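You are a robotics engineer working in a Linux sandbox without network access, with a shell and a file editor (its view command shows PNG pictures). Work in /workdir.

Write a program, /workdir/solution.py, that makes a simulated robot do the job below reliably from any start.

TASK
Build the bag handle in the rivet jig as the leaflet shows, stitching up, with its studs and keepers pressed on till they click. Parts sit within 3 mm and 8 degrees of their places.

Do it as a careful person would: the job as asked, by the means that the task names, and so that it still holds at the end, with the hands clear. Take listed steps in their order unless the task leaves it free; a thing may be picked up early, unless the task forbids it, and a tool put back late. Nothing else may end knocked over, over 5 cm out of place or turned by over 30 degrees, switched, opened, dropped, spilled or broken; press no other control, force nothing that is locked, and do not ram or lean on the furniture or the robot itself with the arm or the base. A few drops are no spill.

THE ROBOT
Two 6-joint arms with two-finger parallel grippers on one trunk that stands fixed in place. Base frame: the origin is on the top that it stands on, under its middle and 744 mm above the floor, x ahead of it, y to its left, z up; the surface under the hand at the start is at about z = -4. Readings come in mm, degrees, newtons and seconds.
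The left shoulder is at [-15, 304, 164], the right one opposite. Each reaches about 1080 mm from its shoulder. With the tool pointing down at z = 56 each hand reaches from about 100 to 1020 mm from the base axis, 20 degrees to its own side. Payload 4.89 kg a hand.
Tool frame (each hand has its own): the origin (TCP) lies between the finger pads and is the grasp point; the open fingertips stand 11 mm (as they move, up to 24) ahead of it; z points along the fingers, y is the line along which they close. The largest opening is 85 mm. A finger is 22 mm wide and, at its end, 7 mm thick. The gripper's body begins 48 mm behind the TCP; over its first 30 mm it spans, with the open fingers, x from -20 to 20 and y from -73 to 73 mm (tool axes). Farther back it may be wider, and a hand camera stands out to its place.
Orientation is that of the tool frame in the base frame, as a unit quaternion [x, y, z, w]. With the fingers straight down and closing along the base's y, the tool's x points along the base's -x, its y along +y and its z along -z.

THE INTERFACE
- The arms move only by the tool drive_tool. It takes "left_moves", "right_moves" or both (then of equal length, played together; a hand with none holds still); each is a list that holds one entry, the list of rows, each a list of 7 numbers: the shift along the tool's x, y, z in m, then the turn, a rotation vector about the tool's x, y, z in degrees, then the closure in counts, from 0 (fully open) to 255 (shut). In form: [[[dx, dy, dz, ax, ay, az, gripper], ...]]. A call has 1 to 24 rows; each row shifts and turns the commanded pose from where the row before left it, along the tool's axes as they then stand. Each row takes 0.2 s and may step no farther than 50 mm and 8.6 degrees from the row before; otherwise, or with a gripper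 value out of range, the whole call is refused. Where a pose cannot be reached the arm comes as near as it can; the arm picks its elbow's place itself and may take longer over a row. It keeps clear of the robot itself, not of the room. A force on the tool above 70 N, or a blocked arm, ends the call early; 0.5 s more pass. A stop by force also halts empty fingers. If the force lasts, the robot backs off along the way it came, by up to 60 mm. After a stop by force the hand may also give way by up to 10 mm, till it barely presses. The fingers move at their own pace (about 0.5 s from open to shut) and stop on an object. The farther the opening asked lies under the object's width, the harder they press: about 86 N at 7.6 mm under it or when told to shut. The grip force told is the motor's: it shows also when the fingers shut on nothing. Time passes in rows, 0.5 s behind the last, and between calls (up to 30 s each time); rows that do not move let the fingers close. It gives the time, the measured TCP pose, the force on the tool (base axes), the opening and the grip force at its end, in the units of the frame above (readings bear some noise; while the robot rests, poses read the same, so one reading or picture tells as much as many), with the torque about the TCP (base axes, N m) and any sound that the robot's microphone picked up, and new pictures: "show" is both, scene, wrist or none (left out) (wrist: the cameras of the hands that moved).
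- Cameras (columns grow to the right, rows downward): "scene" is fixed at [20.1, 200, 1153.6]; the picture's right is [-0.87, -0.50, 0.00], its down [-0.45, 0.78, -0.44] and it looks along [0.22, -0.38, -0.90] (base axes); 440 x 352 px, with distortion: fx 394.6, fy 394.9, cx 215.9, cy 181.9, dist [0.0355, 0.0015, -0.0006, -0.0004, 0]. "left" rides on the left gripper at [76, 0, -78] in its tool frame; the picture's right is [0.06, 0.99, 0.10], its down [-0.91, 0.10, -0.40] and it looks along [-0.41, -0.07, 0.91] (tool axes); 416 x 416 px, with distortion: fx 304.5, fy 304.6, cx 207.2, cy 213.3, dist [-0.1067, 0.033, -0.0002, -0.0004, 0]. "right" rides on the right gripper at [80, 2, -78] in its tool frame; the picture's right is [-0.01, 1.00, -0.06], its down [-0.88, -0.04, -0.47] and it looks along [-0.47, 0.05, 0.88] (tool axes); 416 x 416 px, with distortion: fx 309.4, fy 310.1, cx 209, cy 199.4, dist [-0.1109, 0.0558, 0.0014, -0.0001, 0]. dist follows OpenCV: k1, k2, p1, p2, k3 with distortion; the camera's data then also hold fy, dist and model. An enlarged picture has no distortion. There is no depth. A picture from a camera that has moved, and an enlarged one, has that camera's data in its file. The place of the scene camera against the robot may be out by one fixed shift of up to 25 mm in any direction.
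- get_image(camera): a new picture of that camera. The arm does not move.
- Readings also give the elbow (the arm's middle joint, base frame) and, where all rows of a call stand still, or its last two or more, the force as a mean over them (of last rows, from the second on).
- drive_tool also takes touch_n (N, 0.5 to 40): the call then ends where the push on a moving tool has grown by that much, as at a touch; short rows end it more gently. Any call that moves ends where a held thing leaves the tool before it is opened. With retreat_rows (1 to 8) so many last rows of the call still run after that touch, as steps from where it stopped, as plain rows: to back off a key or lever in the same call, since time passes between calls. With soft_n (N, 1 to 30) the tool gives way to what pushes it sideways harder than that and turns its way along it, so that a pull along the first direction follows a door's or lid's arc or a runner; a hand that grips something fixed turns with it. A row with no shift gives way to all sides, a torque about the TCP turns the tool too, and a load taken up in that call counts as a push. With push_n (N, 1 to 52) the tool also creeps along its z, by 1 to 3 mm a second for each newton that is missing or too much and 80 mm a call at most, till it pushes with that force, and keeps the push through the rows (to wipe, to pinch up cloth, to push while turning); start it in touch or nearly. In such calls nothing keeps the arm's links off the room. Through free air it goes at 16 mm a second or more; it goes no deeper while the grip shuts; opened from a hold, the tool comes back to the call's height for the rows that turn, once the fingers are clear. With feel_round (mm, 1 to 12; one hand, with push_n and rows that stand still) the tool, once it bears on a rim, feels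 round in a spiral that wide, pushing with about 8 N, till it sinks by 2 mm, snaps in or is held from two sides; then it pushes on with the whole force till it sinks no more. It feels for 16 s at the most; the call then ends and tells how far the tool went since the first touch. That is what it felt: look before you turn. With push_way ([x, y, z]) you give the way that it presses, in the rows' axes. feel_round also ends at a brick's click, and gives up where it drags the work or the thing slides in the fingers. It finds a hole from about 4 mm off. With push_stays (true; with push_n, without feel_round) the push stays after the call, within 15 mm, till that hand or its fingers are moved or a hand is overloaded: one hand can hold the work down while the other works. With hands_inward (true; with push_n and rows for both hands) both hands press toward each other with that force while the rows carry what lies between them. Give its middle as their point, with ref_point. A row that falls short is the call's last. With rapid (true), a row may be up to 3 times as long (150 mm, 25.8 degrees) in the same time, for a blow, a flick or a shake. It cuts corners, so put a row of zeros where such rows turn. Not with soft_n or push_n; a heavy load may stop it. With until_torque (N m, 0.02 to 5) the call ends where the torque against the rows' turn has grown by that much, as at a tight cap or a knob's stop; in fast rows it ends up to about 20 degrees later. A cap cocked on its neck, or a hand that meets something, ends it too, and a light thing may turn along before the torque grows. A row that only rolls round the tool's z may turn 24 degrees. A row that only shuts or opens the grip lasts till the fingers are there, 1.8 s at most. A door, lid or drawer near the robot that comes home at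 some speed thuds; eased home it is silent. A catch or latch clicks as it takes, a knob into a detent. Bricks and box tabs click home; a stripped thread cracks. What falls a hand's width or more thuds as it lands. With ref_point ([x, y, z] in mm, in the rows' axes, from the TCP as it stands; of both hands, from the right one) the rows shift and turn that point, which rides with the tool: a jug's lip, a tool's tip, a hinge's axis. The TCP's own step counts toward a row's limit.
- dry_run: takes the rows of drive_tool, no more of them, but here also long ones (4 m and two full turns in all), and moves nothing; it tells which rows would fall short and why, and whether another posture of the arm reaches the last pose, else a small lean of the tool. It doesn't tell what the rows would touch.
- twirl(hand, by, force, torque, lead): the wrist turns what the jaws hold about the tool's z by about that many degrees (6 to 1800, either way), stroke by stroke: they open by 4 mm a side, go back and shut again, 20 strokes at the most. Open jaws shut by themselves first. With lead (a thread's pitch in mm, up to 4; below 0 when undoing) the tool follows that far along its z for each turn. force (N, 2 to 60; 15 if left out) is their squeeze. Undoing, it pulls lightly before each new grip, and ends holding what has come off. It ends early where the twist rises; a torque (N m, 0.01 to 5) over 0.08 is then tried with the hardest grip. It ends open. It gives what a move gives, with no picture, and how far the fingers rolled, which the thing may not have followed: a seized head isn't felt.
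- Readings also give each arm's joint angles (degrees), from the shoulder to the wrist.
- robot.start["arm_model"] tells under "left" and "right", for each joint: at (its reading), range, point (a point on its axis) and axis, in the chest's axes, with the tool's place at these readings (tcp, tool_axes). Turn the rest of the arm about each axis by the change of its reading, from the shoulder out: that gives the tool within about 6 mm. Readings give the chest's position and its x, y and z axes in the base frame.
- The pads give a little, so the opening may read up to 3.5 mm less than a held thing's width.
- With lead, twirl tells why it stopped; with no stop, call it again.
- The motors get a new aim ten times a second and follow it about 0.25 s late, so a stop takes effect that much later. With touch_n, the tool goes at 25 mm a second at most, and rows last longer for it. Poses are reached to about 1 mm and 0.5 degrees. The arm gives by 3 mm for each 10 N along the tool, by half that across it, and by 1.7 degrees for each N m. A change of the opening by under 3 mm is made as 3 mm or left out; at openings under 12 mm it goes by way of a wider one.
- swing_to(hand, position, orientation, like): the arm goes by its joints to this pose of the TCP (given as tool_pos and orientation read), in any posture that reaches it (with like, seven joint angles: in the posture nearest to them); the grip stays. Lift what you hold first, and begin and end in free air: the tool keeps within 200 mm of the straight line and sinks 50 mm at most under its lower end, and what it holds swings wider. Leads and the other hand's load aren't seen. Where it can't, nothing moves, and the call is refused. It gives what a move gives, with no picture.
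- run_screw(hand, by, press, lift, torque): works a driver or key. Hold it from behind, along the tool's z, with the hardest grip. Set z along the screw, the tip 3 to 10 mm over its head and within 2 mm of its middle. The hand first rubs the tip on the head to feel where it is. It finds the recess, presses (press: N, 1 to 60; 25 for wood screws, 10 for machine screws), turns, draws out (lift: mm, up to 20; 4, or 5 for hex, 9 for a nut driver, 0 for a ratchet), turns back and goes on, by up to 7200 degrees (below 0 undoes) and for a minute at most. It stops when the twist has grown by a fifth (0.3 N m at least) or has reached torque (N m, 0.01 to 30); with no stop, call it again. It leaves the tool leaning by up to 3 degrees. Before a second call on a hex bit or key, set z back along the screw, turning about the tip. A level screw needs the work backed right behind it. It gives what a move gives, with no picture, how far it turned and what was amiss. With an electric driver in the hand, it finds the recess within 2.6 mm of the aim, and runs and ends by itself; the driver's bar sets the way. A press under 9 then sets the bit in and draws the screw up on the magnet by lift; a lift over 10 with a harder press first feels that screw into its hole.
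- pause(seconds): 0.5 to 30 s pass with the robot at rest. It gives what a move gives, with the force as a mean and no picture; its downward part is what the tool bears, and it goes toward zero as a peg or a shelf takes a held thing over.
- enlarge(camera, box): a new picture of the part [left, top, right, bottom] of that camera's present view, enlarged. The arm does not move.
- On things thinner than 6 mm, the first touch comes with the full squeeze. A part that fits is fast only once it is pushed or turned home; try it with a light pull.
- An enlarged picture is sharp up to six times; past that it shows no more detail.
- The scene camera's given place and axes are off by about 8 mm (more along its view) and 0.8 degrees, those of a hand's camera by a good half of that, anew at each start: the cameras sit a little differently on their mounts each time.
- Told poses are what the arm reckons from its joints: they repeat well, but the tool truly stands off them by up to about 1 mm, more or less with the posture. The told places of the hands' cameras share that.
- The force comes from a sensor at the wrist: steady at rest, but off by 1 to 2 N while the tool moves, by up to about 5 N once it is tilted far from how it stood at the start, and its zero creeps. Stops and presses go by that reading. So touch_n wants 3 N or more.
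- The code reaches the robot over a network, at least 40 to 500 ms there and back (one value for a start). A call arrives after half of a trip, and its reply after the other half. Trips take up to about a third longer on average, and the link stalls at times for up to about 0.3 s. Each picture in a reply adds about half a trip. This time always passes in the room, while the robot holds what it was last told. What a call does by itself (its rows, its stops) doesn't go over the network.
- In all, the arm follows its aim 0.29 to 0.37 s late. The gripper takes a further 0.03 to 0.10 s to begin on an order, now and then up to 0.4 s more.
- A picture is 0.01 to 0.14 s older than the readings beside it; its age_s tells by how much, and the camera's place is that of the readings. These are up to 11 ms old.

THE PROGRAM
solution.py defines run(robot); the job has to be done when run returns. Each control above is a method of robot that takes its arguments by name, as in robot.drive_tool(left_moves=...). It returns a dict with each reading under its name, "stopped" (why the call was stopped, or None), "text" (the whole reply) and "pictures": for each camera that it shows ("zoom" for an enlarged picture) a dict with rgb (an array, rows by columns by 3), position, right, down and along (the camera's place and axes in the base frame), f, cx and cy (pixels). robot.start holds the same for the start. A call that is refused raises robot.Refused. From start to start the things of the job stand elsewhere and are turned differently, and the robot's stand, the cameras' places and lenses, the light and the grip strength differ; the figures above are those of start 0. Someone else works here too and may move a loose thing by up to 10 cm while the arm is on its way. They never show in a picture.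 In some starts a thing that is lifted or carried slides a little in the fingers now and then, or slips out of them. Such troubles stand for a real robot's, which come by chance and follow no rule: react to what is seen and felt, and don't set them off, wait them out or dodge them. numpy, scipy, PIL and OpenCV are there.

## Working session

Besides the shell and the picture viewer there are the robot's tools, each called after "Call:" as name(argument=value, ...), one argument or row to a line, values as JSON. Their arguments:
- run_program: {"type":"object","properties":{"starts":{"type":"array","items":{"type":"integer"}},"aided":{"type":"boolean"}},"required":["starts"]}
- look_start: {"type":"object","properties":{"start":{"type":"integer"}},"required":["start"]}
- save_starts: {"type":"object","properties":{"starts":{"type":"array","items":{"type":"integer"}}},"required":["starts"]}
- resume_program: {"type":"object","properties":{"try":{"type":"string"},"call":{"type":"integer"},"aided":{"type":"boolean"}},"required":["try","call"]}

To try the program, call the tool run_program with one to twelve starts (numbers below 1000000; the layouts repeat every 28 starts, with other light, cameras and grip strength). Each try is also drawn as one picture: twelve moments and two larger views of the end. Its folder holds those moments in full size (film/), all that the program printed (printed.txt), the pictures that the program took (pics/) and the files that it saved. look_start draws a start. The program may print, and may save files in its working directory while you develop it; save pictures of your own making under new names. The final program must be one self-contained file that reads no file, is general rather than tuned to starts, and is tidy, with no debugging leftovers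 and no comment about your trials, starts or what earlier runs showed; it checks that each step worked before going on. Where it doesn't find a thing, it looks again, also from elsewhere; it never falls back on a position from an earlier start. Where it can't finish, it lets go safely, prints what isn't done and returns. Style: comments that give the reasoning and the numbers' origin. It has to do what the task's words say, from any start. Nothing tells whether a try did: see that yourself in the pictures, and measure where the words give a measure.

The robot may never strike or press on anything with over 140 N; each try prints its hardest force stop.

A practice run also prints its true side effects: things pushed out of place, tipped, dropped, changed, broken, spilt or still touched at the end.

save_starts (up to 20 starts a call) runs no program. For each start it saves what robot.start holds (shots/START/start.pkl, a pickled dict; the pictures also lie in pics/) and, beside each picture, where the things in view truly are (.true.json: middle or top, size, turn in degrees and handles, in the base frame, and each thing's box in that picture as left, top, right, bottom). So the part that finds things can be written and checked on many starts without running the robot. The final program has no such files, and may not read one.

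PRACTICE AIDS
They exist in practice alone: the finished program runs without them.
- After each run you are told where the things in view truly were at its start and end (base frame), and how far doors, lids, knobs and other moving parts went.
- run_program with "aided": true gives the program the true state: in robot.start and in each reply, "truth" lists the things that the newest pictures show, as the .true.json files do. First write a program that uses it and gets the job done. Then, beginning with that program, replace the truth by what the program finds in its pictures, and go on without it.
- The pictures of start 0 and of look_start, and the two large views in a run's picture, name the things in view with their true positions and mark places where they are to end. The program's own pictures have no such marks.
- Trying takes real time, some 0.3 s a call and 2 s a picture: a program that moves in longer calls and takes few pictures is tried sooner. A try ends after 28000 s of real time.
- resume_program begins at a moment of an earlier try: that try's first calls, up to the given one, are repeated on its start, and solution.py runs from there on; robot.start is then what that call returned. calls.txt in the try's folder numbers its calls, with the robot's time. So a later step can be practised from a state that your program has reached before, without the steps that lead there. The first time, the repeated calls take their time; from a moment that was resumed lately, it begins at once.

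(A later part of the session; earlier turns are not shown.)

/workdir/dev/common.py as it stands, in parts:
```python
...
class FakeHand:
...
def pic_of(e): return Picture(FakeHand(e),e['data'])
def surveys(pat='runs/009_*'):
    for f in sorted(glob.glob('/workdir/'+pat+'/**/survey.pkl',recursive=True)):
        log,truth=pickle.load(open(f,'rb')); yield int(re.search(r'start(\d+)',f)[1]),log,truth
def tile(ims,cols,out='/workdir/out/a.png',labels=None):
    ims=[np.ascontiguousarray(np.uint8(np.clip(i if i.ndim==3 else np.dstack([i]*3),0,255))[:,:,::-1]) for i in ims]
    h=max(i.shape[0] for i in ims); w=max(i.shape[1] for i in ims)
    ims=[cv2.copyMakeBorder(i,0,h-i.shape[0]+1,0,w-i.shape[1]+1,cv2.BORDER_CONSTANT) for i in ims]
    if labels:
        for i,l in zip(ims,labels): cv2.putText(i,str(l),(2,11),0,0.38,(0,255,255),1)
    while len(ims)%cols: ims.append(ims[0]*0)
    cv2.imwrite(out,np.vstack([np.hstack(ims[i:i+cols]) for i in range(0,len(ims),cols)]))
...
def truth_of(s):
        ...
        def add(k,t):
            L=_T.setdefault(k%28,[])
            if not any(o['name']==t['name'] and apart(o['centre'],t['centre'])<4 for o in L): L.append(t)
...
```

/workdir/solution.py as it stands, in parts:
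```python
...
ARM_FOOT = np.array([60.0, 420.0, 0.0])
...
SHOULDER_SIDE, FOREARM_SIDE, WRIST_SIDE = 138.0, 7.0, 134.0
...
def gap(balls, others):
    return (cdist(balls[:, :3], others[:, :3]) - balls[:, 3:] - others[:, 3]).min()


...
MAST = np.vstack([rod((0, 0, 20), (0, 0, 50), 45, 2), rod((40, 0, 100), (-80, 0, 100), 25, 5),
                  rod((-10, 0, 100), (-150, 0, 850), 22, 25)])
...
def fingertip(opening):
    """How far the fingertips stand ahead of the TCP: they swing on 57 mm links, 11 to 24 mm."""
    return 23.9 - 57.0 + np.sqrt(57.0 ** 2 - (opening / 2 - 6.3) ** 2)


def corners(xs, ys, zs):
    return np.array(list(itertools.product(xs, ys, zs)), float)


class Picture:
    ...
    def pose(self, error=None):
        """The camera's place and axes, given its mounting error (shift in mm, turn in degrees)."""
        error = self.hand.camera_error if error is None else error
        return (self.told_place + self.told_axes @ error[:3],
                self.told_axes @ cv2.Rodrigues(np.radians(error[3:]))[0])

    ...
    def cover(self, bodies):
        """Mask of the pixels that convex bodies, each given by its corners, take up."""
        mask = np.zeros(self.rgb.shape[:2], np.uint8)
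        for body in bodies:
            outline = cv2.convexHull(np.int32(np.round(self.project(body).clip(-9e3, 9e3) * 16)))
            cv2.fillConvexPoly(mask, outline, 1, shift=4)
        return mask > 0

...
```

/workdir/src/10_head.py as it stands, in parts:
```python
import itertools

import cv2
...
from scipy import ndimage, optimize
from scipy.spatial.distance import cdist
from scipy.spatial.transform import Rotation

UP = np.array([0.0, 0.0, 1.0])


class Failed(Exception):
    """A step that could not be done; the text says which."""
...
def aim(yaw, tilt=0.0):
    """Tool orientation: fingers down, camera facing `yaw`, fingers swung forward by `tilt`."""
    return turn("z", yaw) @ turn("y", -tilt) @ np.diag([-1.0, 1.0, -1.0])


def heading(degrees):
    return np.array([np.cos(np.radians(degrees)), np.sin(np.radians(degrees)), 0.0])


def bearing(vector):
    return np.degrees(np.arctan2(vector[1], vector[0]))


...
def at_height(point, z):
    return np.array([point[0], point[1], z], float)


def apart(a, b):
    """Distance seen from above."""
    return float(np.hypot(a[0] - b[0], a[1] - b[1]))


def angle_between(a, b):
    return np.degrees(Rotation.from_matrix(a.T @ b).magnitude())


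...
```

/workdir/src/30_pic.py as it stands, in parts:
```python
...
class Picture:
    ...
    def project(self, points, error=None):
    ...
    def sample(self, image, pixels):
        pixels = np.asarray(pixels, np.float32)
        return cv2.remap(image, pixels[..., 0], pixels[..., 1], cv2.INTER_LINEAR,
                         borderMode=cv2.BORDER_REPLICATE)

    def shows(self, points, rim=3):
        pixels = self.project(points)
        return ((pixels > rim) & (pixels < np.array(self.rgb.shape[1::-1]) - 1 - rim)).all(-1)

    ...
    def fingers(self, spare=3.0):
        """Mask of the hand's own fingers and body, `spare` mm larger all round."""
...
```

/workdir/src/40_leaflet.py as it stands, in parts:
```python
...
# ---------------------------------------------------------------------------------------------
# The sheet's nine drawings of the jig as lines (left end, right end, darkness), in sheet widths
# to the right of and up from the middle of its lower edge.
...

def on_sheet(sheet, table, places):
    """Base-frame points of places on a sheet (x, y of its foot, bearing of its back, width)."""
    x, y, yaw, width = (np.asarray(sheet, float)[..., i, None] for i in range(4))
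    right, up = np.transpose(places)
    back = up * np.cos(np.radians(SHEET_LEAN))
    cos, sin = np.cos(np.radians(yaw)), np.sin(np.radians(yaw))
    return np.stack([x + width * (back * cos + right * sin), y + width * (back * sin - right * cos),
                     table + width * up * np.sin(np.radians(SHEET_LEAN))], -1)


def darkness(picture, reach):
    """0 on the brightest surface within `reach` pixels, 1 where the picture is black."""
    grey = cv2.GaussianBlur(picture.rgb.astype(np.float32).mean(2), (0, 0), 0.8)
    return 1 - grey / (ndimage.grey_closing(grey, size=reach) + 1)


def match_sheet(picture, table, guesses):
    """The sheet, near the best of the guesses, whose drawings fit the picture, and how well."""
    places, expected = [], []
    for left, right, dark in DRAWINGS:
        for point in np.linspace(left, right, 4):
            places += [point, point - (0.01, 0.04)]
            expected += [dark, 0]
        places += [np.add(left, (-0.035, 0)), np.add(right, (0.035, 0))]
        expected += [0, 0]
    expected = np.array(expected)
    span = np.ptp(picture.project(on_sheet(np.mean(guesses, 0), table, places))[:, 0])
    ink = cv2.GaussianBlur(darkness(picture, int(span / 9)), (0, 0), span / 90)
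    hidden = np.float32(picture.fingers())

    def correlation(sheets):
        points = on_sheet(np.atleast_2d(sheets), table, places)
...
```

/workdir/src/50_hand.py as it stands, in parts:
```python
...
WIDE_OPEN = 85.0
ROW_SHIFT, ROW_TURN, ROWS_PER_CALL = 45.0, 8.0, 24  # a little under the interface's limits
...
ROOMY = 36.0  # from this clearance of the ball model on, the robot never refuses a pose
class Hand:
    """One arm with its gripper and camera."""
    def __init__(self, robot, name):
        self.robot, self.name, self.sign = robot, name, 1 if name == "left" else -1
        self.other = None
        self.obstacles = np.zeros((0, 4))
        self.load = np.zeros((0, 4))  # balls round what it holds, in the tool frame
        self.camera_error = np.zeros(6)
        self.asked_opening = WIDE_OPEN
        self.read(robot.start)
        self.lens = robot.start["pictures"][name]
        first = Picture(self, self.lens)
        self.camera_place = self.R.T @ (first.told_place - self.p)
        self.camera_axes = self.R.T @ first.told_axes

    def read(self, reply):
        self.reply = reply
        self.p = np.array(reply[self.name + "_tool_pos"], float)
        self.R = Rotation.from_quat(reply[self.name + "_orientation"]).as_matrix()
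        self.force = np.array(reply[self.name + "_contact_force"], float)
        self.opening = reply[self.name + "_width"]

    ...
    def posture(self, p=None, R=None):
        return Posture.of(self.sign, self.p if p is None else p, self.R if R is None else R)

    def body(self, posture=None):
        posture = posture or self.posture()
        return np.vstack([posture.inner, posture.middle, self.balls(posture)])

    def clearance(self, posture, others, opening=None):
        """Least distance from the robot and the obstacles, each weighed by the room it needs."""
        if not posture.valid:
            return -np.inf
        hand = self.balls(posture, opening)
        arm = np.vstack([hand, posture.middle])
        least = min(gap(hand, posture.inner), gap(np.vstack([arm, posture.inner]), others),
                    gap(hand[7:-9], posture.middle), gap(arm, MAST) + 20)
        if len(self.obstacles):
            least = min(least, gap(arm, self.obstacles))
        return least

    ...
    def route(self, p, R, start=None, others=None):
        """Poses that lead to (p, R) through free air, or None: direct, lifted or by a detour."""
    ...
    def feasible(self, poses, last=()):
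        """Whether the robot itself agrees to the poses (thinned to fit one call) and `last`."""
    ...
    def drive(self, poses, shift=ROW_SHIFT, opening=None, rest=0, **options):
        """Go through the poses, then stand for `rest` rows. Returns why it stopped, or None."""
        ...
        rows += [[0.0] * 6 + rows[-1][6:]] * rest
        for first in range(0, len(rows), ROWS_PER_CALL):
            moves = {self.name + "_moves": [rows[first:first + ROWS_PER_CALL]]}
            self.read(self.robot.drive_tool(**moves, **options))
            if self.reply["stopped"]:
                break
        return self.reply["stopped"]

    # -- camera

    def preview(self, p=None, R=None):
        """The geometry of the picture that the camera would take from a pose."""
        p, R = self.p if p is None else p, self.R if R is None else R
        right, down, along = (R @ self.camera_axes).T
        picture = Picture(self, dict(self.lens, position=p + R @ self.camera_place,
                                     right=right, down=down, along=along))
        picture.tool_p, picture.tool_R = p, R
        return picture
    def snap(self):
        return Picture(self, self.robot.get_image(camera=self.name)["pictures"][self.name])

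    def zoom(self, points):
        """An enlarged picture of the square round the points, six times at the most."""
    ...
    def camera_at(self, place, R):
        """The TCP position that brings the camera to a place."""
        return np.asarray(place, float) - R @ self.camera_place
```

View /workdir/out/a.png

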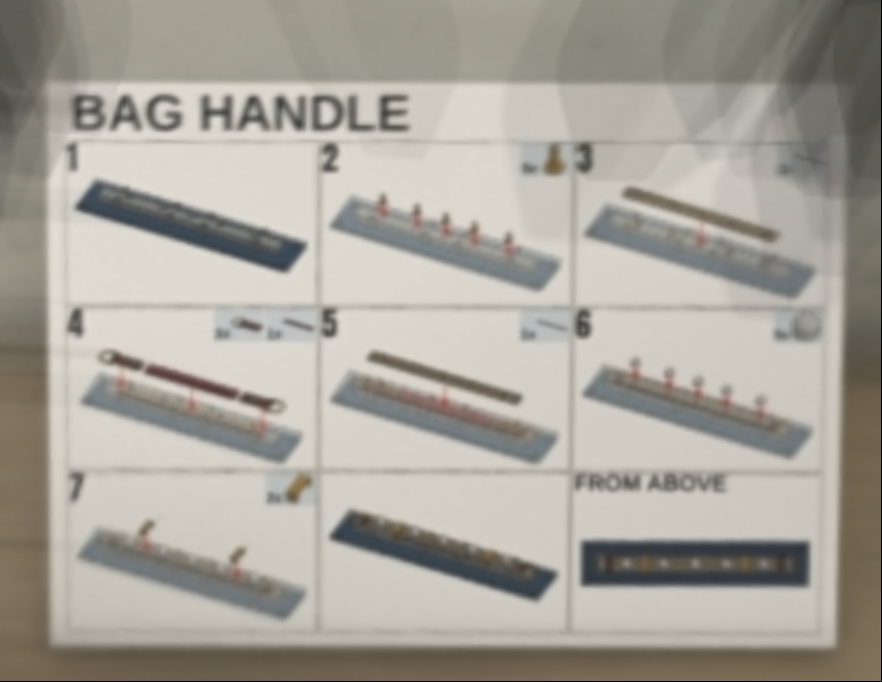

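```bash
cd /workdir; python3 - <<'E'
s=open('src/40_leaflet.py').read()
a=s.index("# The sheet's nine"); b=s.index("def on_sheet")
s=s[:a]+'''# Places on the sheet are in sheet widths, to the right of and up from the middle of its lower
# edge. Its nine drawings of the jig, each 0.25 long: middle, fall to the right, darkness.
DRAWINGS = [((-0.319, 0.544), 0.076, 1.0), ((0, 0.521), 0.08, 0.5), ((0.319, 0.511), 0.076, 0.5),
            ((-0.319, 0.295), 0.074, 0.5), ((0, 0.298), 0.076, 0.5), ((0.319, 0.305), 0.076, 0.5),
            ((-0.319, 0.096), 0.076, 0.5), ((0, 0.118), 0.076, 1.0), ((0.319, 0.108), 0.0, 1.0)]
# The long strip that hovers over the jig in step 3 and in step 5, from end to end.
STRIP_IN_STEP = {3: ((0.235, 0.585), (0.405, 0.533)), 5: ((-0.085, 0.373), (0.085, 0.322))}
SHEET_HEIGHT, STAND_DEPTH = 0.73, 0.46
SHEET_LEAN = 60.0  # degrees from the table


'''+s[b:]
s=s.replace('''    for left, right, dark in DRAWINGS:
''','''    for middle, fall, dark in DRAWINGS:
        left, right = np.add(middle, (-0.125, fall / 2)), np.add(middle, (0.125, -fall / 2))
''').replace("places += [np.add(left, (-0.035, 0)), np.add(right, (0.035, 0))]","places += [left - (0.035, 0), right + (0.035, 0)]")
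s+='''def read_order(picture, sheet, table):
    """The long strips from the bottom up, or None if steps 3 and 5 do not tell them apart."""
    span = np.ptp(picture.project(on_sheet(sheet, table, [(-0.5, 0.3), (0.5, 0.3)]))[:, 0])
    ink, hidden = darkness(picture, int(span / 9)), np.float32(picture.fingers())
    shade = {}
    for step, ends in STRIP_IN_STEP.items():
        # The drawn strip is thin: try lines a little above and below and keep the darkest.
        lines = np.array([on_sheet(sheet, table, np.linspace(*ends, 15) + (0, rise))
                          for rise in np.linspace(-0.012, 0.012, 13)])
        pixels = picture.project(lines)
        if not picture.shows(lines).all() or picture.sample(hidden, pixels).any():
            return None
        shade[step] = np.median(picture.sample(ink, pixels), axis=1).max()
    note("shade", shade)
    if abs(shade[3] - shade[5]) < 0.15:  # printed black reads about 0.75, beige about 0.35
        return None
    return ("black", "beige") if shade[3] > shade[5] else ("beige", "black")


def leaflet_corners(sheet, table):
    """The corners of the wedge that the sheet and its stand fill."""
    face = on_sheet(sheet, table, list(itertools.product((-0.5, 0.5), (0, SHEET_HEIGHT))))
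    return np.vstack([face, face[::2] + heading(sheet[2]) * sheet[3] * STAND_DEPTH])


'''
open('src/40_leaflet.py','w').write(s)
E
cat > src/15_debug.py <<'E'
import pickle, time
np.set_printoptions(precision=2, suppress=True, linewidth=200)
LOG = []
QUIET = False
def note(*a):
    if not QUIET: print(*[round(float(x), 2) if isinstance(x, (float, np.floating)) else x for x in a])


E
cat > dev/leaf1.py <<'E'
exec(open('/workdir/dev/common.py').read())
G=np.array(list(itertools.product(range(400,640,14),range(-280,320,15),range(-21,22,7),range(380,480,25))),float)
for s,log,truth in surveys():
    tz=[x for x in truth if 'stud' in x['name']][0]['foot_top_z'][0]
    P=pic_of(log[0]); t0=time.time(); sh,q=match_sheet(P,tz,G)
    t=[x for x in truth_of(s) if x['name']=='leaflet']
    if t:
        t=t[0]; foot=np.array(t['centre'])-heading(t['yaw']+90)*t['size'][1]/2
        print(s,round(q,2),sh-[foot[0],foot[1],t['yaw']+90,t['size'][0]],read_order(P,sh,tz))
ims=[];lab=[]
for s,log,truth in list(surveys())[::2]:
    P=pic_of(log[6]); f=np.log(cv2.GaussianBlur(P.rgb.astype(np.float32),(0,0),0.8)+6)
    y=(f[...,0]+f[...,1])/2-f[...,2]; y-=np.median(y)
    a=P.rgb.copy(); m=P.fingers(); a[m&~ndimage.binary_erosion(m)]=255
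    ims+=[a,128+y*160]; lab+=[s,'']
tile(ims,4,labels=lab)
E
python3 dev/leaf1.py
```

```text
100 0.97 [ 0.78  3.39 -1.15  0.19] None
101 0.96 [ 7.29 -2.37 -0.41 -1.12] None
102 0.96 [  3.49 -11.28   0.13  -1.88] None
shade {3: np.float32(0.47533286), 5: np.float32(0.3197631)}
103 0.96 [-6.53 -0.6  -0.85 -6.17] ('black', 'beige')
104 0.97 [ 4.82 -2.73 -0.57  0.96] None
106 0.96 [ 4.86 -3.38 -1.09 -4.11] None
shade {3: np.float32(0.56845474), 5: np.float32(0.3429783)}
107 0.96 [ 6.07  4.9  -1.21 -2.88] ('black', 'beige')
shade {3: np.float32(0.6706811), 5: np.float32(0.38417688)}
108 0.97 [ 2.71  1.09 -1.18  6.03] ('black', 'beige')
110 0.97 [-1.66  0.3  -0.67 -1.52] None
111 0.97 [ 5.55 -5.7   0.45 -1.76] None
```

View /workdir/out/a.png

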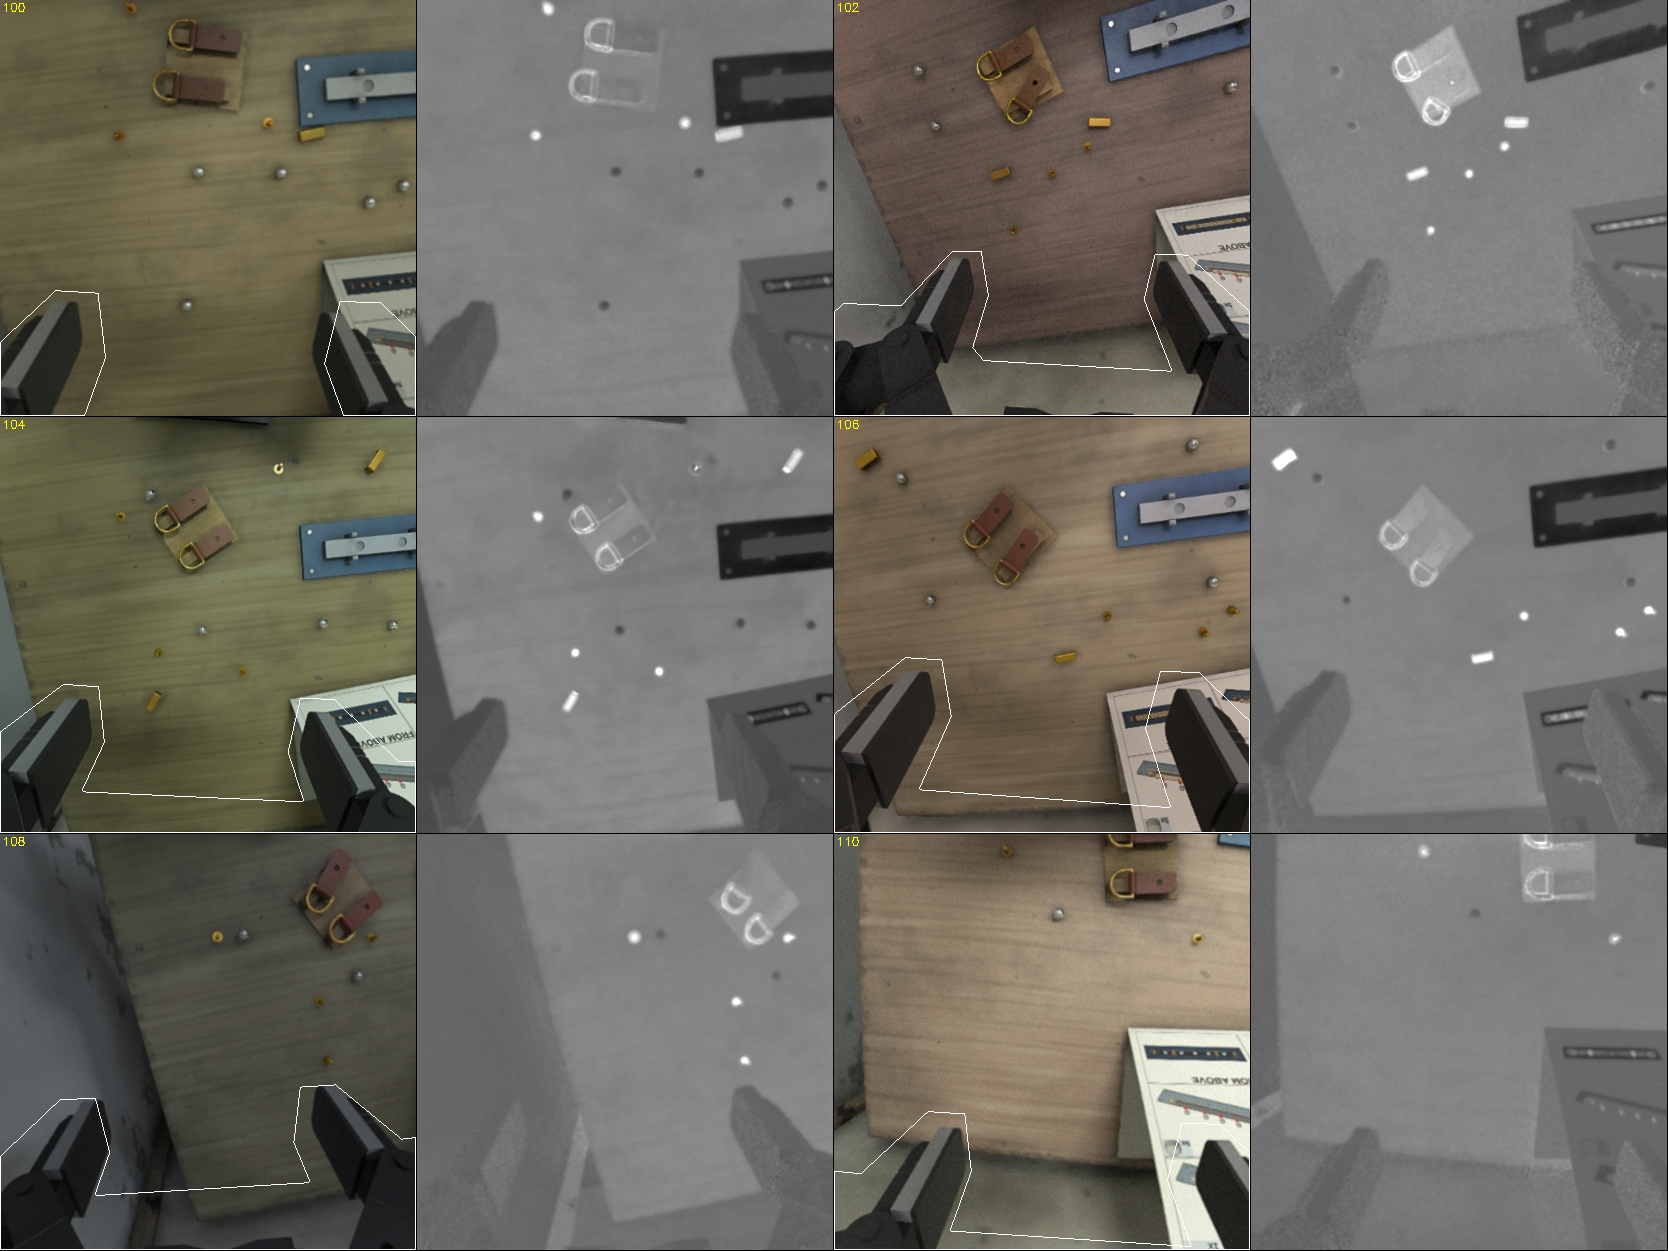

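```bash
cd /workdir; cat >> src/30_pic.py <<'E'
def colours(rgb, blur=0.8):
    """Log brightness, warmth (red over blue) and redness (red over green) of each pixel.

    Shade, grain and colour casts only add constants here, so the wood looks plain in the ratios.
    """
    red, green, blue = np.moveaxis(np.log(cv2.GaussianBlur(np.float32(rgb), (0, 0), blur) + 4), 2, 0)
    return np.dstack([(red + green + blue) / 3, red - blue, red - green])


class TopView:
    """A picture laid out on a level, rows along the bearing `yaw` and columns to its left."""

    def __init__(self, picture, middle, half, grain, yaw=0.0):
        self.picture, self.grain = picture, grain
        self.axes = np.array([heading(yaw), heading(yaw + 90)])
        reach = np.round(np.broadcast_to(half, 2) / grain).astype(int)
        self.origin = np.asarray(middle, float) - reach * grain @ self.axes
        self.points = self.place(np.moveaxis(np.indices(2 * reach + 1), 0, 2))
        self.pixels = picture.project(self.points)
        # Blur first where a cell spans several pixels, or the grain of the picture would stay.
        spacing = np.linalg.norm(self.pixels[tuple(reach)] - self.pixels[tuple(reach + 1)]) / 1.4
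        self.colours = self.lay(colours(picture.rgb, float(np.clip(spacing / 2, 0.6, 3))))
        self.seen = picture.shows(self.points) & (self.lay(np.float32(picture.fingers())) == 0)

    def place(self, cell):
        return self.origin + np.asarray(cell) * self.grain @ self.axes

    def lay(self, image):
        return self.picture.sample(image, self.pixels)


E
cat > dev/dims.py <<'E'
exec(open('/workdir/dev/common.py').read())
def frompng(f):
    d=json.load(open(f[:-4]+'.json')); d['rgb']=cv2.imread(f)[:,:,::-1].copy()
    return pic_of(dict(p=np.zeros(3),R=np.eye(3),opening=85,hand='left',data=d))
ims=[]
for f,z in(('007',2),('007',17),('008',17)):
    P=frompng(f'/workdir/runs/004_start0/pics/{f}_left.png')
    T=TopView(P,(300,-85,z),(220,50),0.25,-94); ims.append(np.swapaxes(T.lay(P.rgb),0,1)*1.4)
P=frompng(f'/workdir/runs/004_start0/pics/038_left.png')
T=TopView(P,(317,-383,16),(110,30),0.125,-98); ims.append(np.swapaxes(T.lay(P.rgb),0,1)*2.)
for i in ims:
    for k in range(0,i.shape[1],40): i[-8:,k]=255
    for k in range(0,i.shape[0],40): i[k,:8]=255
tile(ims,1)
E
python3 dev/dims.py
```

```text
(no output)
```

View /workdir/out/a.png

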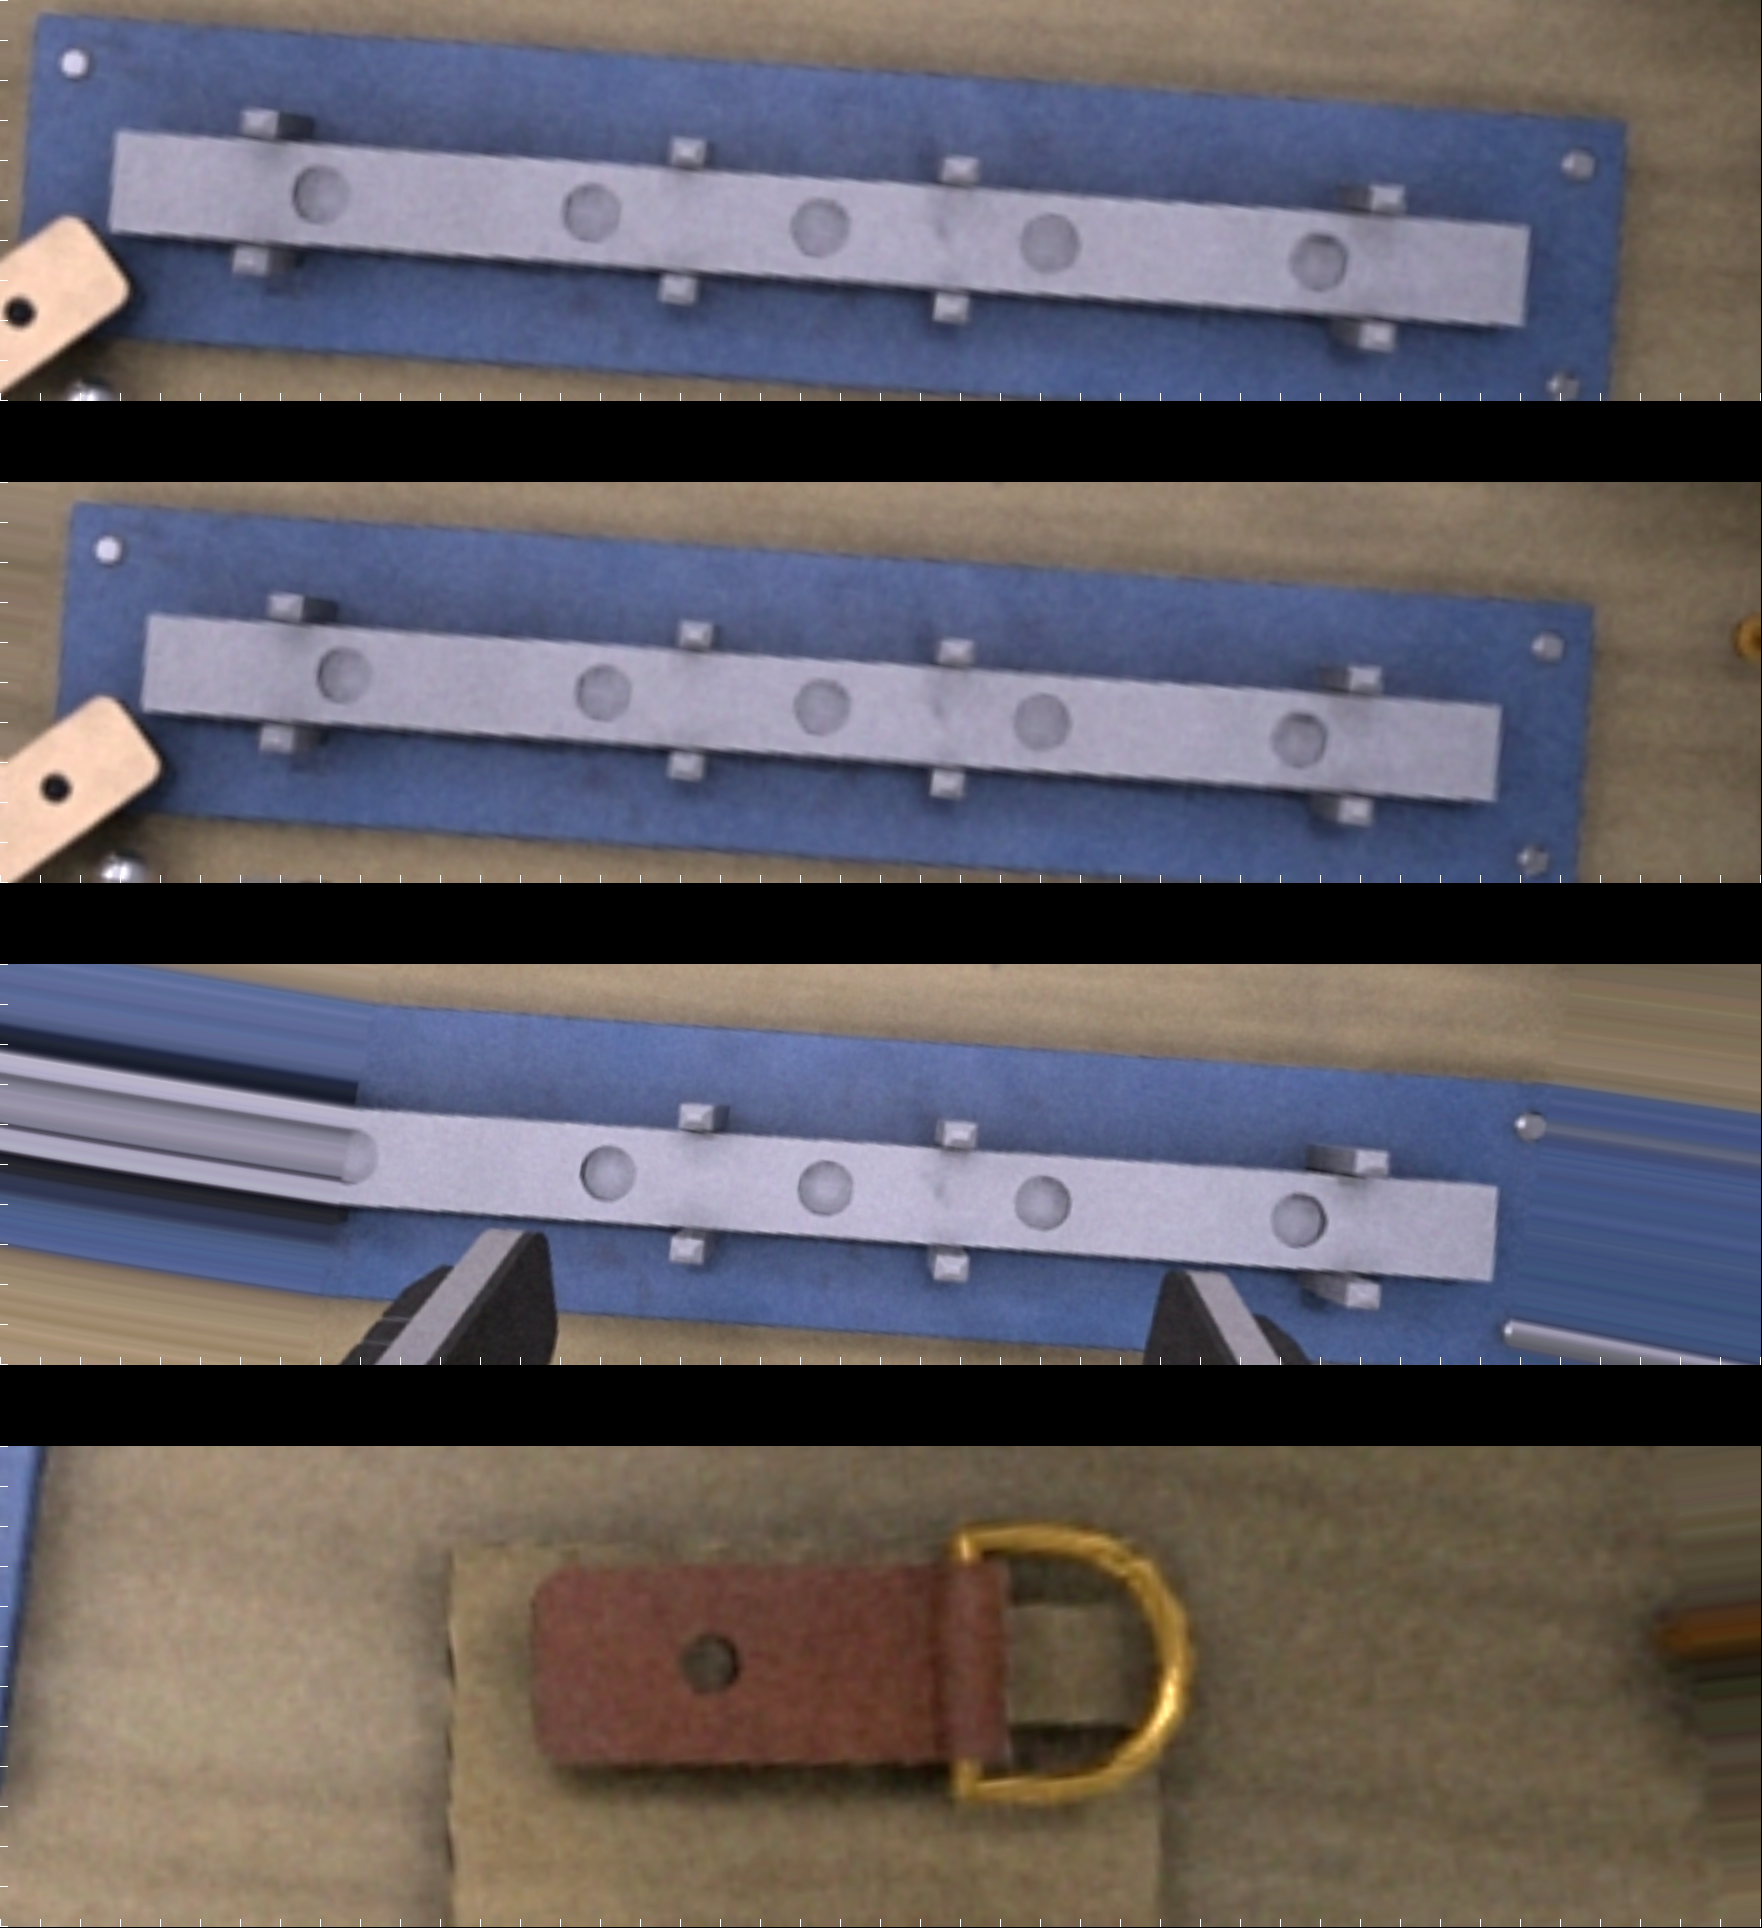

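```bash
cd /workdir; cat > src/42_jig.py <<'E'
# ---------------------------------------------------------------------------------------------
# The jig, and calibrating a hand camera on it
# ---------------------------------------------------------------------------------------------
# Sizes of the kit, measured in calibrated close-ups. The whole kit comes a few percent larger or
# smaller; that one factor ("scale") is read off the spacing of the pockets.
PLATE = (396.0, 81.0)
PLATE_TOP, BAR_TOP = 6.0, 20.0  # above the table
POCKETS = np.array([-120.0, -55.0, 0.0, 55.0, 120.0])  # along the bar, from right to left
POCKET_RADIUS, POCKET_DEPTH = 7.0, 3.0


class Jig:
    """The jig as one hand sees it: middle pocket (on top of the bar), bearing of the bar, scale."""

    def __init__(self, numbers):
        self.numbers = np.array(numbers, float)
        self.middle, self.yaw, self.scale = self.numbers[:3], numbers[3], numbers[4]
        self.table = self.middle[2] - BAR_TOP * self.scale

    def at(self, along, across=0.0, up=0.0):
        return self.middle + self.scale * (
            np.multiply.outer(along, heading(self.yaw)) + across * heading(self.yaw + 90) + up * UP)


def rectangles(view, mask, least_area):
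    """For each blob of the mask: middle, length, width, bearing, area, and if it is seen whole."""
    labels, _ = ndimage.label(mask)
    unseen = ndimage.binary_dilation(~view.seen, iterations=2, border_value=1)
    found = []
    for number, window in enumerate(ndimage.find_objects(labels), 1):
        cells = np.argwhere(labels[window] == number) + [w.start for w in window]
        if len(cells) * view.grain ** 2 >= least_area:
            middle, sides, angle = cv2.minAreaRect(np.int32(cells))
            yaw = bearing(view.axes[0]) + angle + (90 if sides[1] > sides[0] else 0)
            found.append(Blob(view.place(middle), (max(sides) + 1) * view.grain,
                              (min(sides) + 1) * view.grain, yaw, len(cells) * view.grain ** 2,
                              not unseen[tuple(cells.T)].any()))
    return found


def find_plate(view):
    """The blob of the jig's blue plate, whole or in part, or None."""
    warmth = view.colours[..., 1]
    blue, wood = np.percentile(warmth[view.seen], (1, 60))
    # Grey things (bar, floor, walls) lie about half way from wood to blue.
    mask = (warmth < wood - max(0.68 * (wood - blue), 0.4)) & view.seen
    mask = ndimage.binary_closing(mask, iterations=3) | mask
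    blobs = [blob for blob in rectangles(view, mask, 4000) if 0.8 < blob.width / PLATE[1] < 1.25]
    return max(blobs, key=lambda blob: blob.area, default=None)


def find_ring(picture, middle, radius, reach, signed=True):
    """The middle of a round rim within `reach` of where it is expected, or None.

    A pocket is shaded inside all round (`signed`); a hole may show anything that lies under it.
    """
    grain = radius / 30
    view = TopView(picture, middle, reach + 1.4 * radius, grain)
    layers = cv2.GaussianBlur(view.colours, (0, 0), 1.2)[..., :1 if signed else 3]
    angles = np.linspace(0, 2 * np.pi, 48, endpoint=False)
    spokes = np.c_[np.cos(angles), np.sin(angles)]

    def steps(centres, radii):
        """Outward change of colour along each spoke, between the given radii."""
        cells = centres[:, None, None] + spokes[:, None] * radii[:, None]
        flat = cells.reshape(len(centres), -1, 2)[..., ::-1]
        change = np.diff(picture.sample(layers, flat).reshape(*cells.shape[:3], -1), axis=2)
        seen = picture.sample(np.float32(view.seen), flat).reshape(cells.shape[:3]).min(2) > 0.99
        return (change[..., 0] if signed else np.linalg.norm(change, axis=3)) * seen[..., None]

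    offsets = np.arange(-reach, reach, 2.5 * grain) / grain
    centres = np.array(list(itertools.product(offsets, offsets))) + len(layers) // 2
    coarse = steps(centres, np.array([25.0, 28.5, 32.0, 35.5])).max(2)
    centre, size = centres[np.sqrt(coarse.clip(0, 0.3)).mean(1).argmax()], 30.0
    for band in (6, 3):
        radii = size + np.arange(-band, band + 0.1, 0.25)
        edge = ndimage.gaussian_filter1d(steps(centre[None], radii)[0], 2, axis=1)
        found = radii[edge.argmax(1)] + 0.125
        usable = edge.max(1) > 0
        if usable.sum() < 30:
            return None
        fit = optimize.least_squares(lambda c: (spokes @ c[:2] + c[2] - found)[usable],
                                     (0, 0, size), loss="cauchy", f_scale=0.5)
        centre, size = centre + fit.x[:2], fit.x[2]
    if (np.abs(fit.fun) < 1.2).sum() < 30 or not 25 < size < 35:
        return None
    RINGS.append(size * grain)
    return view.place(centre)


def find_pockets(picture, jig, reach):
    """Sightings (picture, pocket, pixel) of the pockets that the picture shows."""
    rims = [(index, find_ring(picture, middle, POCKET_RADIUS * jig.scale, reach))
            for index, middle in enumerate(jig.at(POCKETS)) if picture.shows(middle, 10)]
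    return [(picture, index, picture.project(rim)) for index, rim in rims if rim is not None]


def adjust(sightings, rough):
    """The camera's mounting error and the jig that explain the sightings, and their misses (mm)."""
    # What is known beforehand: the mount to 5 mm and 0.5 degrees, the jig to about 10 mm.
    prior = np.r_[np.zeros(6), rough.numbers]
    doubt = np.array([5, 5, 5, 0.5, 0.5, 0.5, 15, 15, 6, 3, 0.04])

    def misses(x):
        pockets = Jig(x[6:]).at(POCKETS)
        return np.array([(picture.project(pockets[index], x[:6]) - pixel) / picture.focal
                         * np.linalg.norm(pockets[index] - picture.told_place)
                         for picture, index, pixel in sightings])

    def weighed(x):
        return np.r_[misses(x).ravel() / 0.2, (x - prior) / doubt]  # a sighting is good to 0.2 mm

    x = optimize.least_squares(weighed, prior, x_scale=doubt, loss="soft_l1").x
    return x[:6], Jig(x[6:]), np.linalg.norm(misses(x), axis=1)


E
python3 - <<'E'
import re
s=open('/workdir/src/10_head.py').read()
s=s.replace("import itertools\n","import collections\nimport itertools\n").replace("from scipy.spatial.distance","from scipy.spatial import ConvexHull\nfrom scipy.spatial.distance")
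s=s.replace('UP = np.array([0.0, 0.0, 1.0])\n','UP = np.array([0.0, 0.0, 1.0])\nBlob = collections.namedtuple("Blob", "middle length width yaw area whole")\n')
open('/workdir/src/10_head.py','w').write(s)
s=open('/workdir/src/15_debug.py').read()
s=s.replace("LOG = []\n","LOG = []\nRINGS = []\n")
s+='''def keep(tag, picture, **more):
    right, down, along = picture.told_axes.T
    data = dict(rgb=picture.rgb, position=picture.told_place, right=right, down=down, along=along, f=picture.focal[0], fy=picture.focal[1], cx=picture.middle[0] + .5, cy=picture.middle[1] + .5, dist=picture.dist)
    hand = picture.hand
    LOG.append(dict(tag=tag, hand=hand.name, data=data, p=picture.tool_p, R=picture.tool_R, opening=picture.opening, error=hand.camera_error.copy(), jig=None if hand.jig is None else hand.jig.numbers, other=(hand.other.p, hand.other.R), t=hand.reply["t"], **more))
    return picture


'''
open('/workdir/src/15_debug.py','w').write(s)
s=open('/workdir/src/50_hand.py').read()
s=s.replace('''        self.obstacles = np.zeros((0, 4))
''','''        self.jig = None
        self.obstacles = []  # convex bodies, each as the equations of its faces
''')
s=s.replace('''        if len(self.obstacles):
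            least = min(least, gap(arm, self.obstacles))
''','''        for faces in self.obstacles:
            outside = (arm[:, :3] @ faces[:, :3].T + faces[:, 3]).max(1)
            least = min(least, (outside - arm[:, 3]).min() + 10)
''')
s=s.replace('''    # -- camera
''','''    def travel(self, p, R, opening=None):
        """Go to a pose through free air. Returns whether there was a way."""
        path = self.route(p, R)
        if path is None or not self.feasible(path):
            return False
        stopped = self.drive(path, opening=opening, rest=1)
        if stopped or np.linalg.norm(self.p - p) > 8:
            note("travel off", self.name, stopped, self.p - p)
        return not stopped and np.linalg.norm(self.p - p) < 15

    def go_to_any(self, poses, room=ROOMY, opening=None):
        """Go to the first of the poses that has the room and a way to it."""
        others = self.other.body()
        return any(self.clearance(self.posture(p, R), others, opening) >= room
                   and self.travel(p, R, opening) for p, R in poses)

    def settle(self, p, R, opening=None):
        """Come to a nearby pose exactly: a move ends up to 1 mm off, a small one far less."""
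        for _ in range(4):
            self.drive([(p, R)], shift=15, opening=opening, rest=1)
            if np.linalg.norm(self.p - p) < 0.25 and angle_between(self.R, R) < 0.2:
                break
        note("  settle", _, self.p - p, angle_between(self.R, R))

    def feel_down(self, depth, force=3.0, pace=1.5):
        """Sink by up to `depth` until something is touched. Returns whether it was."""
        return bool(self.drive([(self.p - depth * UP, self.R)], shift=pace, touch_n=force))

    def rise(self, height, pace=ROW_SHIFT):
        return self.drive([(self.p + height * UP, self.R)], shift=pace)

    # -- camera
''')
open('/workdir/src/50_hand.py','w').write(s)
E
cat > src/60_cell.py <<'E'
# ---------------------------------------------------------------------------------------------
# Getting to know the workplace
# ---------------------------------------------------------------------------------------------
TOLD_TABLE = -4.0  # the table's height to within 10 mm, until it has been measured
OVER_LEAFLET = 335.0  # TCP height that clears the leaflet (at most 290 mm tall) wherever it is
HOVER = 85.0  # with the TCP this high over a thing, the hand camera looks right at it


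def cube(middle, half, height=0.0):
    return middle + corners((-half, half), (-half, half), (0, height))


def in_sight(place, points, balls, spare=8.0):
    """Which of the points can be seen from `place` past the balls."""
    rays = points - place
    length = np.linalg.norm(rays, axis=1, keepdims=True)
    centres = balls[:, :3] - place
    along = (rays / length @ centres.T)
    across = (centres ** 2).sum(1) - along ** 2
    return ~((along > 0) & (along < length) & (across < (balls[:, 3] + spare) ** 2)).any(1)


class Workplace:
    """Both hands and what they have learnt about the leaflet and the jig."""

    def __init__(self, robot):
        self.left, self.right = self.hands = Hand(robot, "left"), Hand(robot, "right")
        self.left.other, self.right.other = self.right, self.left
        self.table, self.scale = TOLD_TABLE, 1.0
        self.leaflet = None

    def rest_poses(self, hand):
        """Poses with the arm folded over its own foot, swung further and further outward."""
        for swing, reach in ((25, 300), (0, 300), (50, 270), (80, 250), (110, 250), (-25, 300)):
            p = ARM_FOOT + reach * heading(swing) + WRIST_SIDE * heading(swing - 90)
            yield at_height(p * (1, hand.sign, 1), OVER_LEAFLET), aim(hand.sign * swing)

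    def park(self, hand):
        p, R = next(self.rest_poses(hand))
        if np.linalg.norm(hand.p - p) > 20 and not hand.go_to_any(self.rest_poses(hand), 15):
            raise Failed(f"the {hand.name} arm finds no way to its rest")

    def table_view(self, picture, z, middle=(340, 0), half=(400, 760), grain=2.0):
        """A top view in which the robot and the leaflet count as unseen."""
        view = TopView(picture, at_height(middle, z), half, grain)
        coarse = view.points[::4, ::4]
        free = self.unhidden(picture, coarse.reshape(-1, 3)).reshape(coarse.shape[:2])
        view.seen &= np.kron(free, np.ones((4, 4), bool))[:len(view.seen), :view.seen.shape[1]]
        return view

    def unhidden(self, picture, points):
        hand = picture.hand
        own = hand.posture(picture.tool_p, picture.tool_R)
        balls = np.vstack([own.inner, own.middle, hand.other.body(), MAST])
        free = picture.shows(points)
        free[free] = in_sight(picture.pose()[0], points[free], balls)
        screen = np.float32(picture.cover([self.leaflet]) | picture.fingers())
        return free & (picture.sample(screen, picture.project(points)[None])[0] == 0)

    def read_leaflet(self):
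        """Find the leaflet, make it an obstacle and return the long strips from the bottom up."""
        for hand in self.hands:
            hand.rise(max(OVER_LEAFLET - hand.p[2], 0))
        self.park(self.right)
        hand = self.left
        guesses = corners(range(380, 660, 14), range(-330, 340, 15), range(-21, 22, 7),
                          range(380, 480, 25))
        for y, yaw in ((20, 0), (150, 20), (-100, -20), (20, 0)):
            R = aim(yaw, 24)
            if not hand.go_to_any((hand.camera_at((x, y, 460), R), R) for x in (180, 240, 300)):
                continue
            sheet, fit = match_sheet(keep("leaflet", hand.snap()), self.table, guesses)
            if fit < 0.75:  # a true match correlates with about 0.95
                continue
            self.leaflet = leaflet_corners(sheet, self.table)
            back = heading(sheet[2])
            wall = np.array([[*-back, back @ self.leaflet[-1]]])  # may stand right behind it
            for each in self.hands:
                each.obstacles = [ConvexHull(self.leaflet).equations, wall]
            # Face it squarely, with the fingers swung up out of the way of its top row.
            place = at_height(sheet, 380) - 250 * back
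            hand.go_to_any((hand.camera_at(place, R), R)
                           for R in (aim(sheet[2], tilt) for tilt in (38, 32)))
            picture = keep("sheet", hand.zoom(self.leaflet[:4]))
            sheet, fit = match_sheet(picture, self.table, sheet + corners(*[(-8, 0, 8)] * 2, [0], [0]))
            order = read_order(picture, sheet, self.table) if fit > 0.75 else None
            note("leaflet", sheet, fit, order)
            if order:
                return order
        raise Failed("the leaflet could not be read")

    def find_jig(self):
        """The jig to within about 10 mm, from its blue plate."""
        hand = self.left
        places = [(310, 0), (310, 200), (310, -150), (220, 0), (420, 0)]
        for _ in range(8):
            place = at_height(places.pop(0), 440) if places else None
            if place is None or not hand.go_to_any(
                    (hand.camera_at(place, R), R) for R in (aim(yaw, -22) for yaw in (0, -90, -45))):
                continue
            plate = find_plate(self.table_view(keep("jig", hand.snap()), self.table + PLATE_TOP))
            note("plate", plate)
            if plate and 0.87 < plate.length / PLATE[0] < 1.14 and plate.whole:
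                return Jig([*plate.middle[:2], self.table + BAR_TOP, plate.yaw % 180,
                            plate.length / PLATE[0]])
            if plate and apart(plate.middle, place) > 25:
                places.insert(0, plate.middle)
        raise Failed("the jig was not found")

    def calibrate(self, hand, rough):
        """Find how the hand's camera truly sits, and the jig, from views of the empty pockets.

        Turning the hand about its own axis shows the camera's offset across it, tilting it the
        offset along it, and near and far views its angles.
        """
        self.park(hand.other)
        hand.jig, sightings = rough, []
        ahead = bearing(rough.middle - ARM_FOOT * (1, hand.sign, 1)) + 15 * hand.sign
        views = [(0, 0, 0, 190), (0, 0, -22, 80), (0, 0, 25, 80), (0, 0, 0, 45),
                 (0, 120, 0, HOVER), (0, 0, 0, HOVER), (0, -120, 0, HOVER),
                 (-100, -30, 0, HOVER), (100, -30, 0, HOVER)]
        spare_views = [(0, 60, 15, 120), (0, -60, -15, 120), (50, 90, 0, 60), (-50, -90, 0, 60)]
        for count, (along, yaw, tilt, distance) in enumerate(views + spare_views, 1):
            target = hand.jig.at(along * hand.sign)
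            turns = [aim(ahead + hand.sign * yaw + more, tilt) for more in (0, -25, 25, -50, 50)]
            if hand.go_to_any(((target - distance * R[:, 2], R) for R in turns), opening=WIDE_OPEN):
                near = POCKETS[np.abs(POCKETS - along * hand.sign) < (130 if count == 1 else 60)]
                picture = keep("calib", hand.zoom(np.vstack([cube(p, 16) for p in hand.jig.at(near)])))
                sightings += find_pockets(picture, hand.jig, 14 if count < 7 else 8)
            if len(sightings) >= 3:
                hand.camera_error, hand.jig, misses = adjust(sightings, rough)
                good = {id(sighting[0]) for sighting, miss in zip(sightings, misses) if miss < 0.6}
                if count >= len(views) and len(good) >= len(views) - 1:
                    break
        else:
            raise Failed(f"the {hand.name} camera could not be calibrated on the jig's pockets")
        note("calib", hand.name, count, len(sightings), hand.camera_error, hand.jig.numbers, round(hand.jig.scale, 4), "miss", np.mean(misses), np.max(misses), "r", np.median(RINGS) / hand.jig.scale)
        self.table, self.scale = hand.jig.table, hand.jig.scale


E
cat > dev/mk.sh <<'E'
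#!/bin/bash
# mk.sh main.py : build solution.py from the parts plus a main
cd /workdir; cat src/*.py $1 > solution.py; python3 -m py_compile solution.py
E
chmod +x dev/mk.sh; cat > dev/main_cal.py <<'E'
def run(robot):
    W = Workplace(robot)
    try:
        W.read_leaflet(); rough = W.find_jig()
        for h in W.hands:
            W.calibrate(h, rough); rough = h.jig
            R = aim(0)
            for pt in (h.jig.at(-87), h.jig.at(87)):
                h.travel(pt + 70 * UP, R, opening=8); h.drive([(pt + 29 * UP, R)]); h.feel_down(9, pace=0.8)
                note('touch bar', h.p[2] - fingertip(h.opening) - pt[2], h.force); h.rise(45)
            pt = h.jig.at(87 * h.sign, 33, -14)
            R = aim(h.jig.yaw - 90 - 90 * h.sign)
            h.travel(pt + 90 * UP, R); h.drive([(pt + 31 * UP, R)]); h.feel_down(14, pace=0.8)
            note('touch plate', (h.p[2] - fingertip(h.opening) - h.jig.middle[2]) / h.jig.scale); h.rise(60)
            pt = h.jig.at(87 * h.sign, 51, -20)
            h.travel(pt + 90 * UP, R); h.drive([(pt + 45 * UP, R)]); h.feel_down(28, pace=1.2)
            note('touch table', h.p[2] - fingertip(h.opening), (h.p[2] - fingertip(h.opening) - h.jig.middle[2]) / h.jig.scale); h.rise(70)
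    finally:
        pickle.dump(LOG, open('log.pkl', 'wb'))
E
dev/mk.sh dev/main_cal.py
```

```text
(no output)
```

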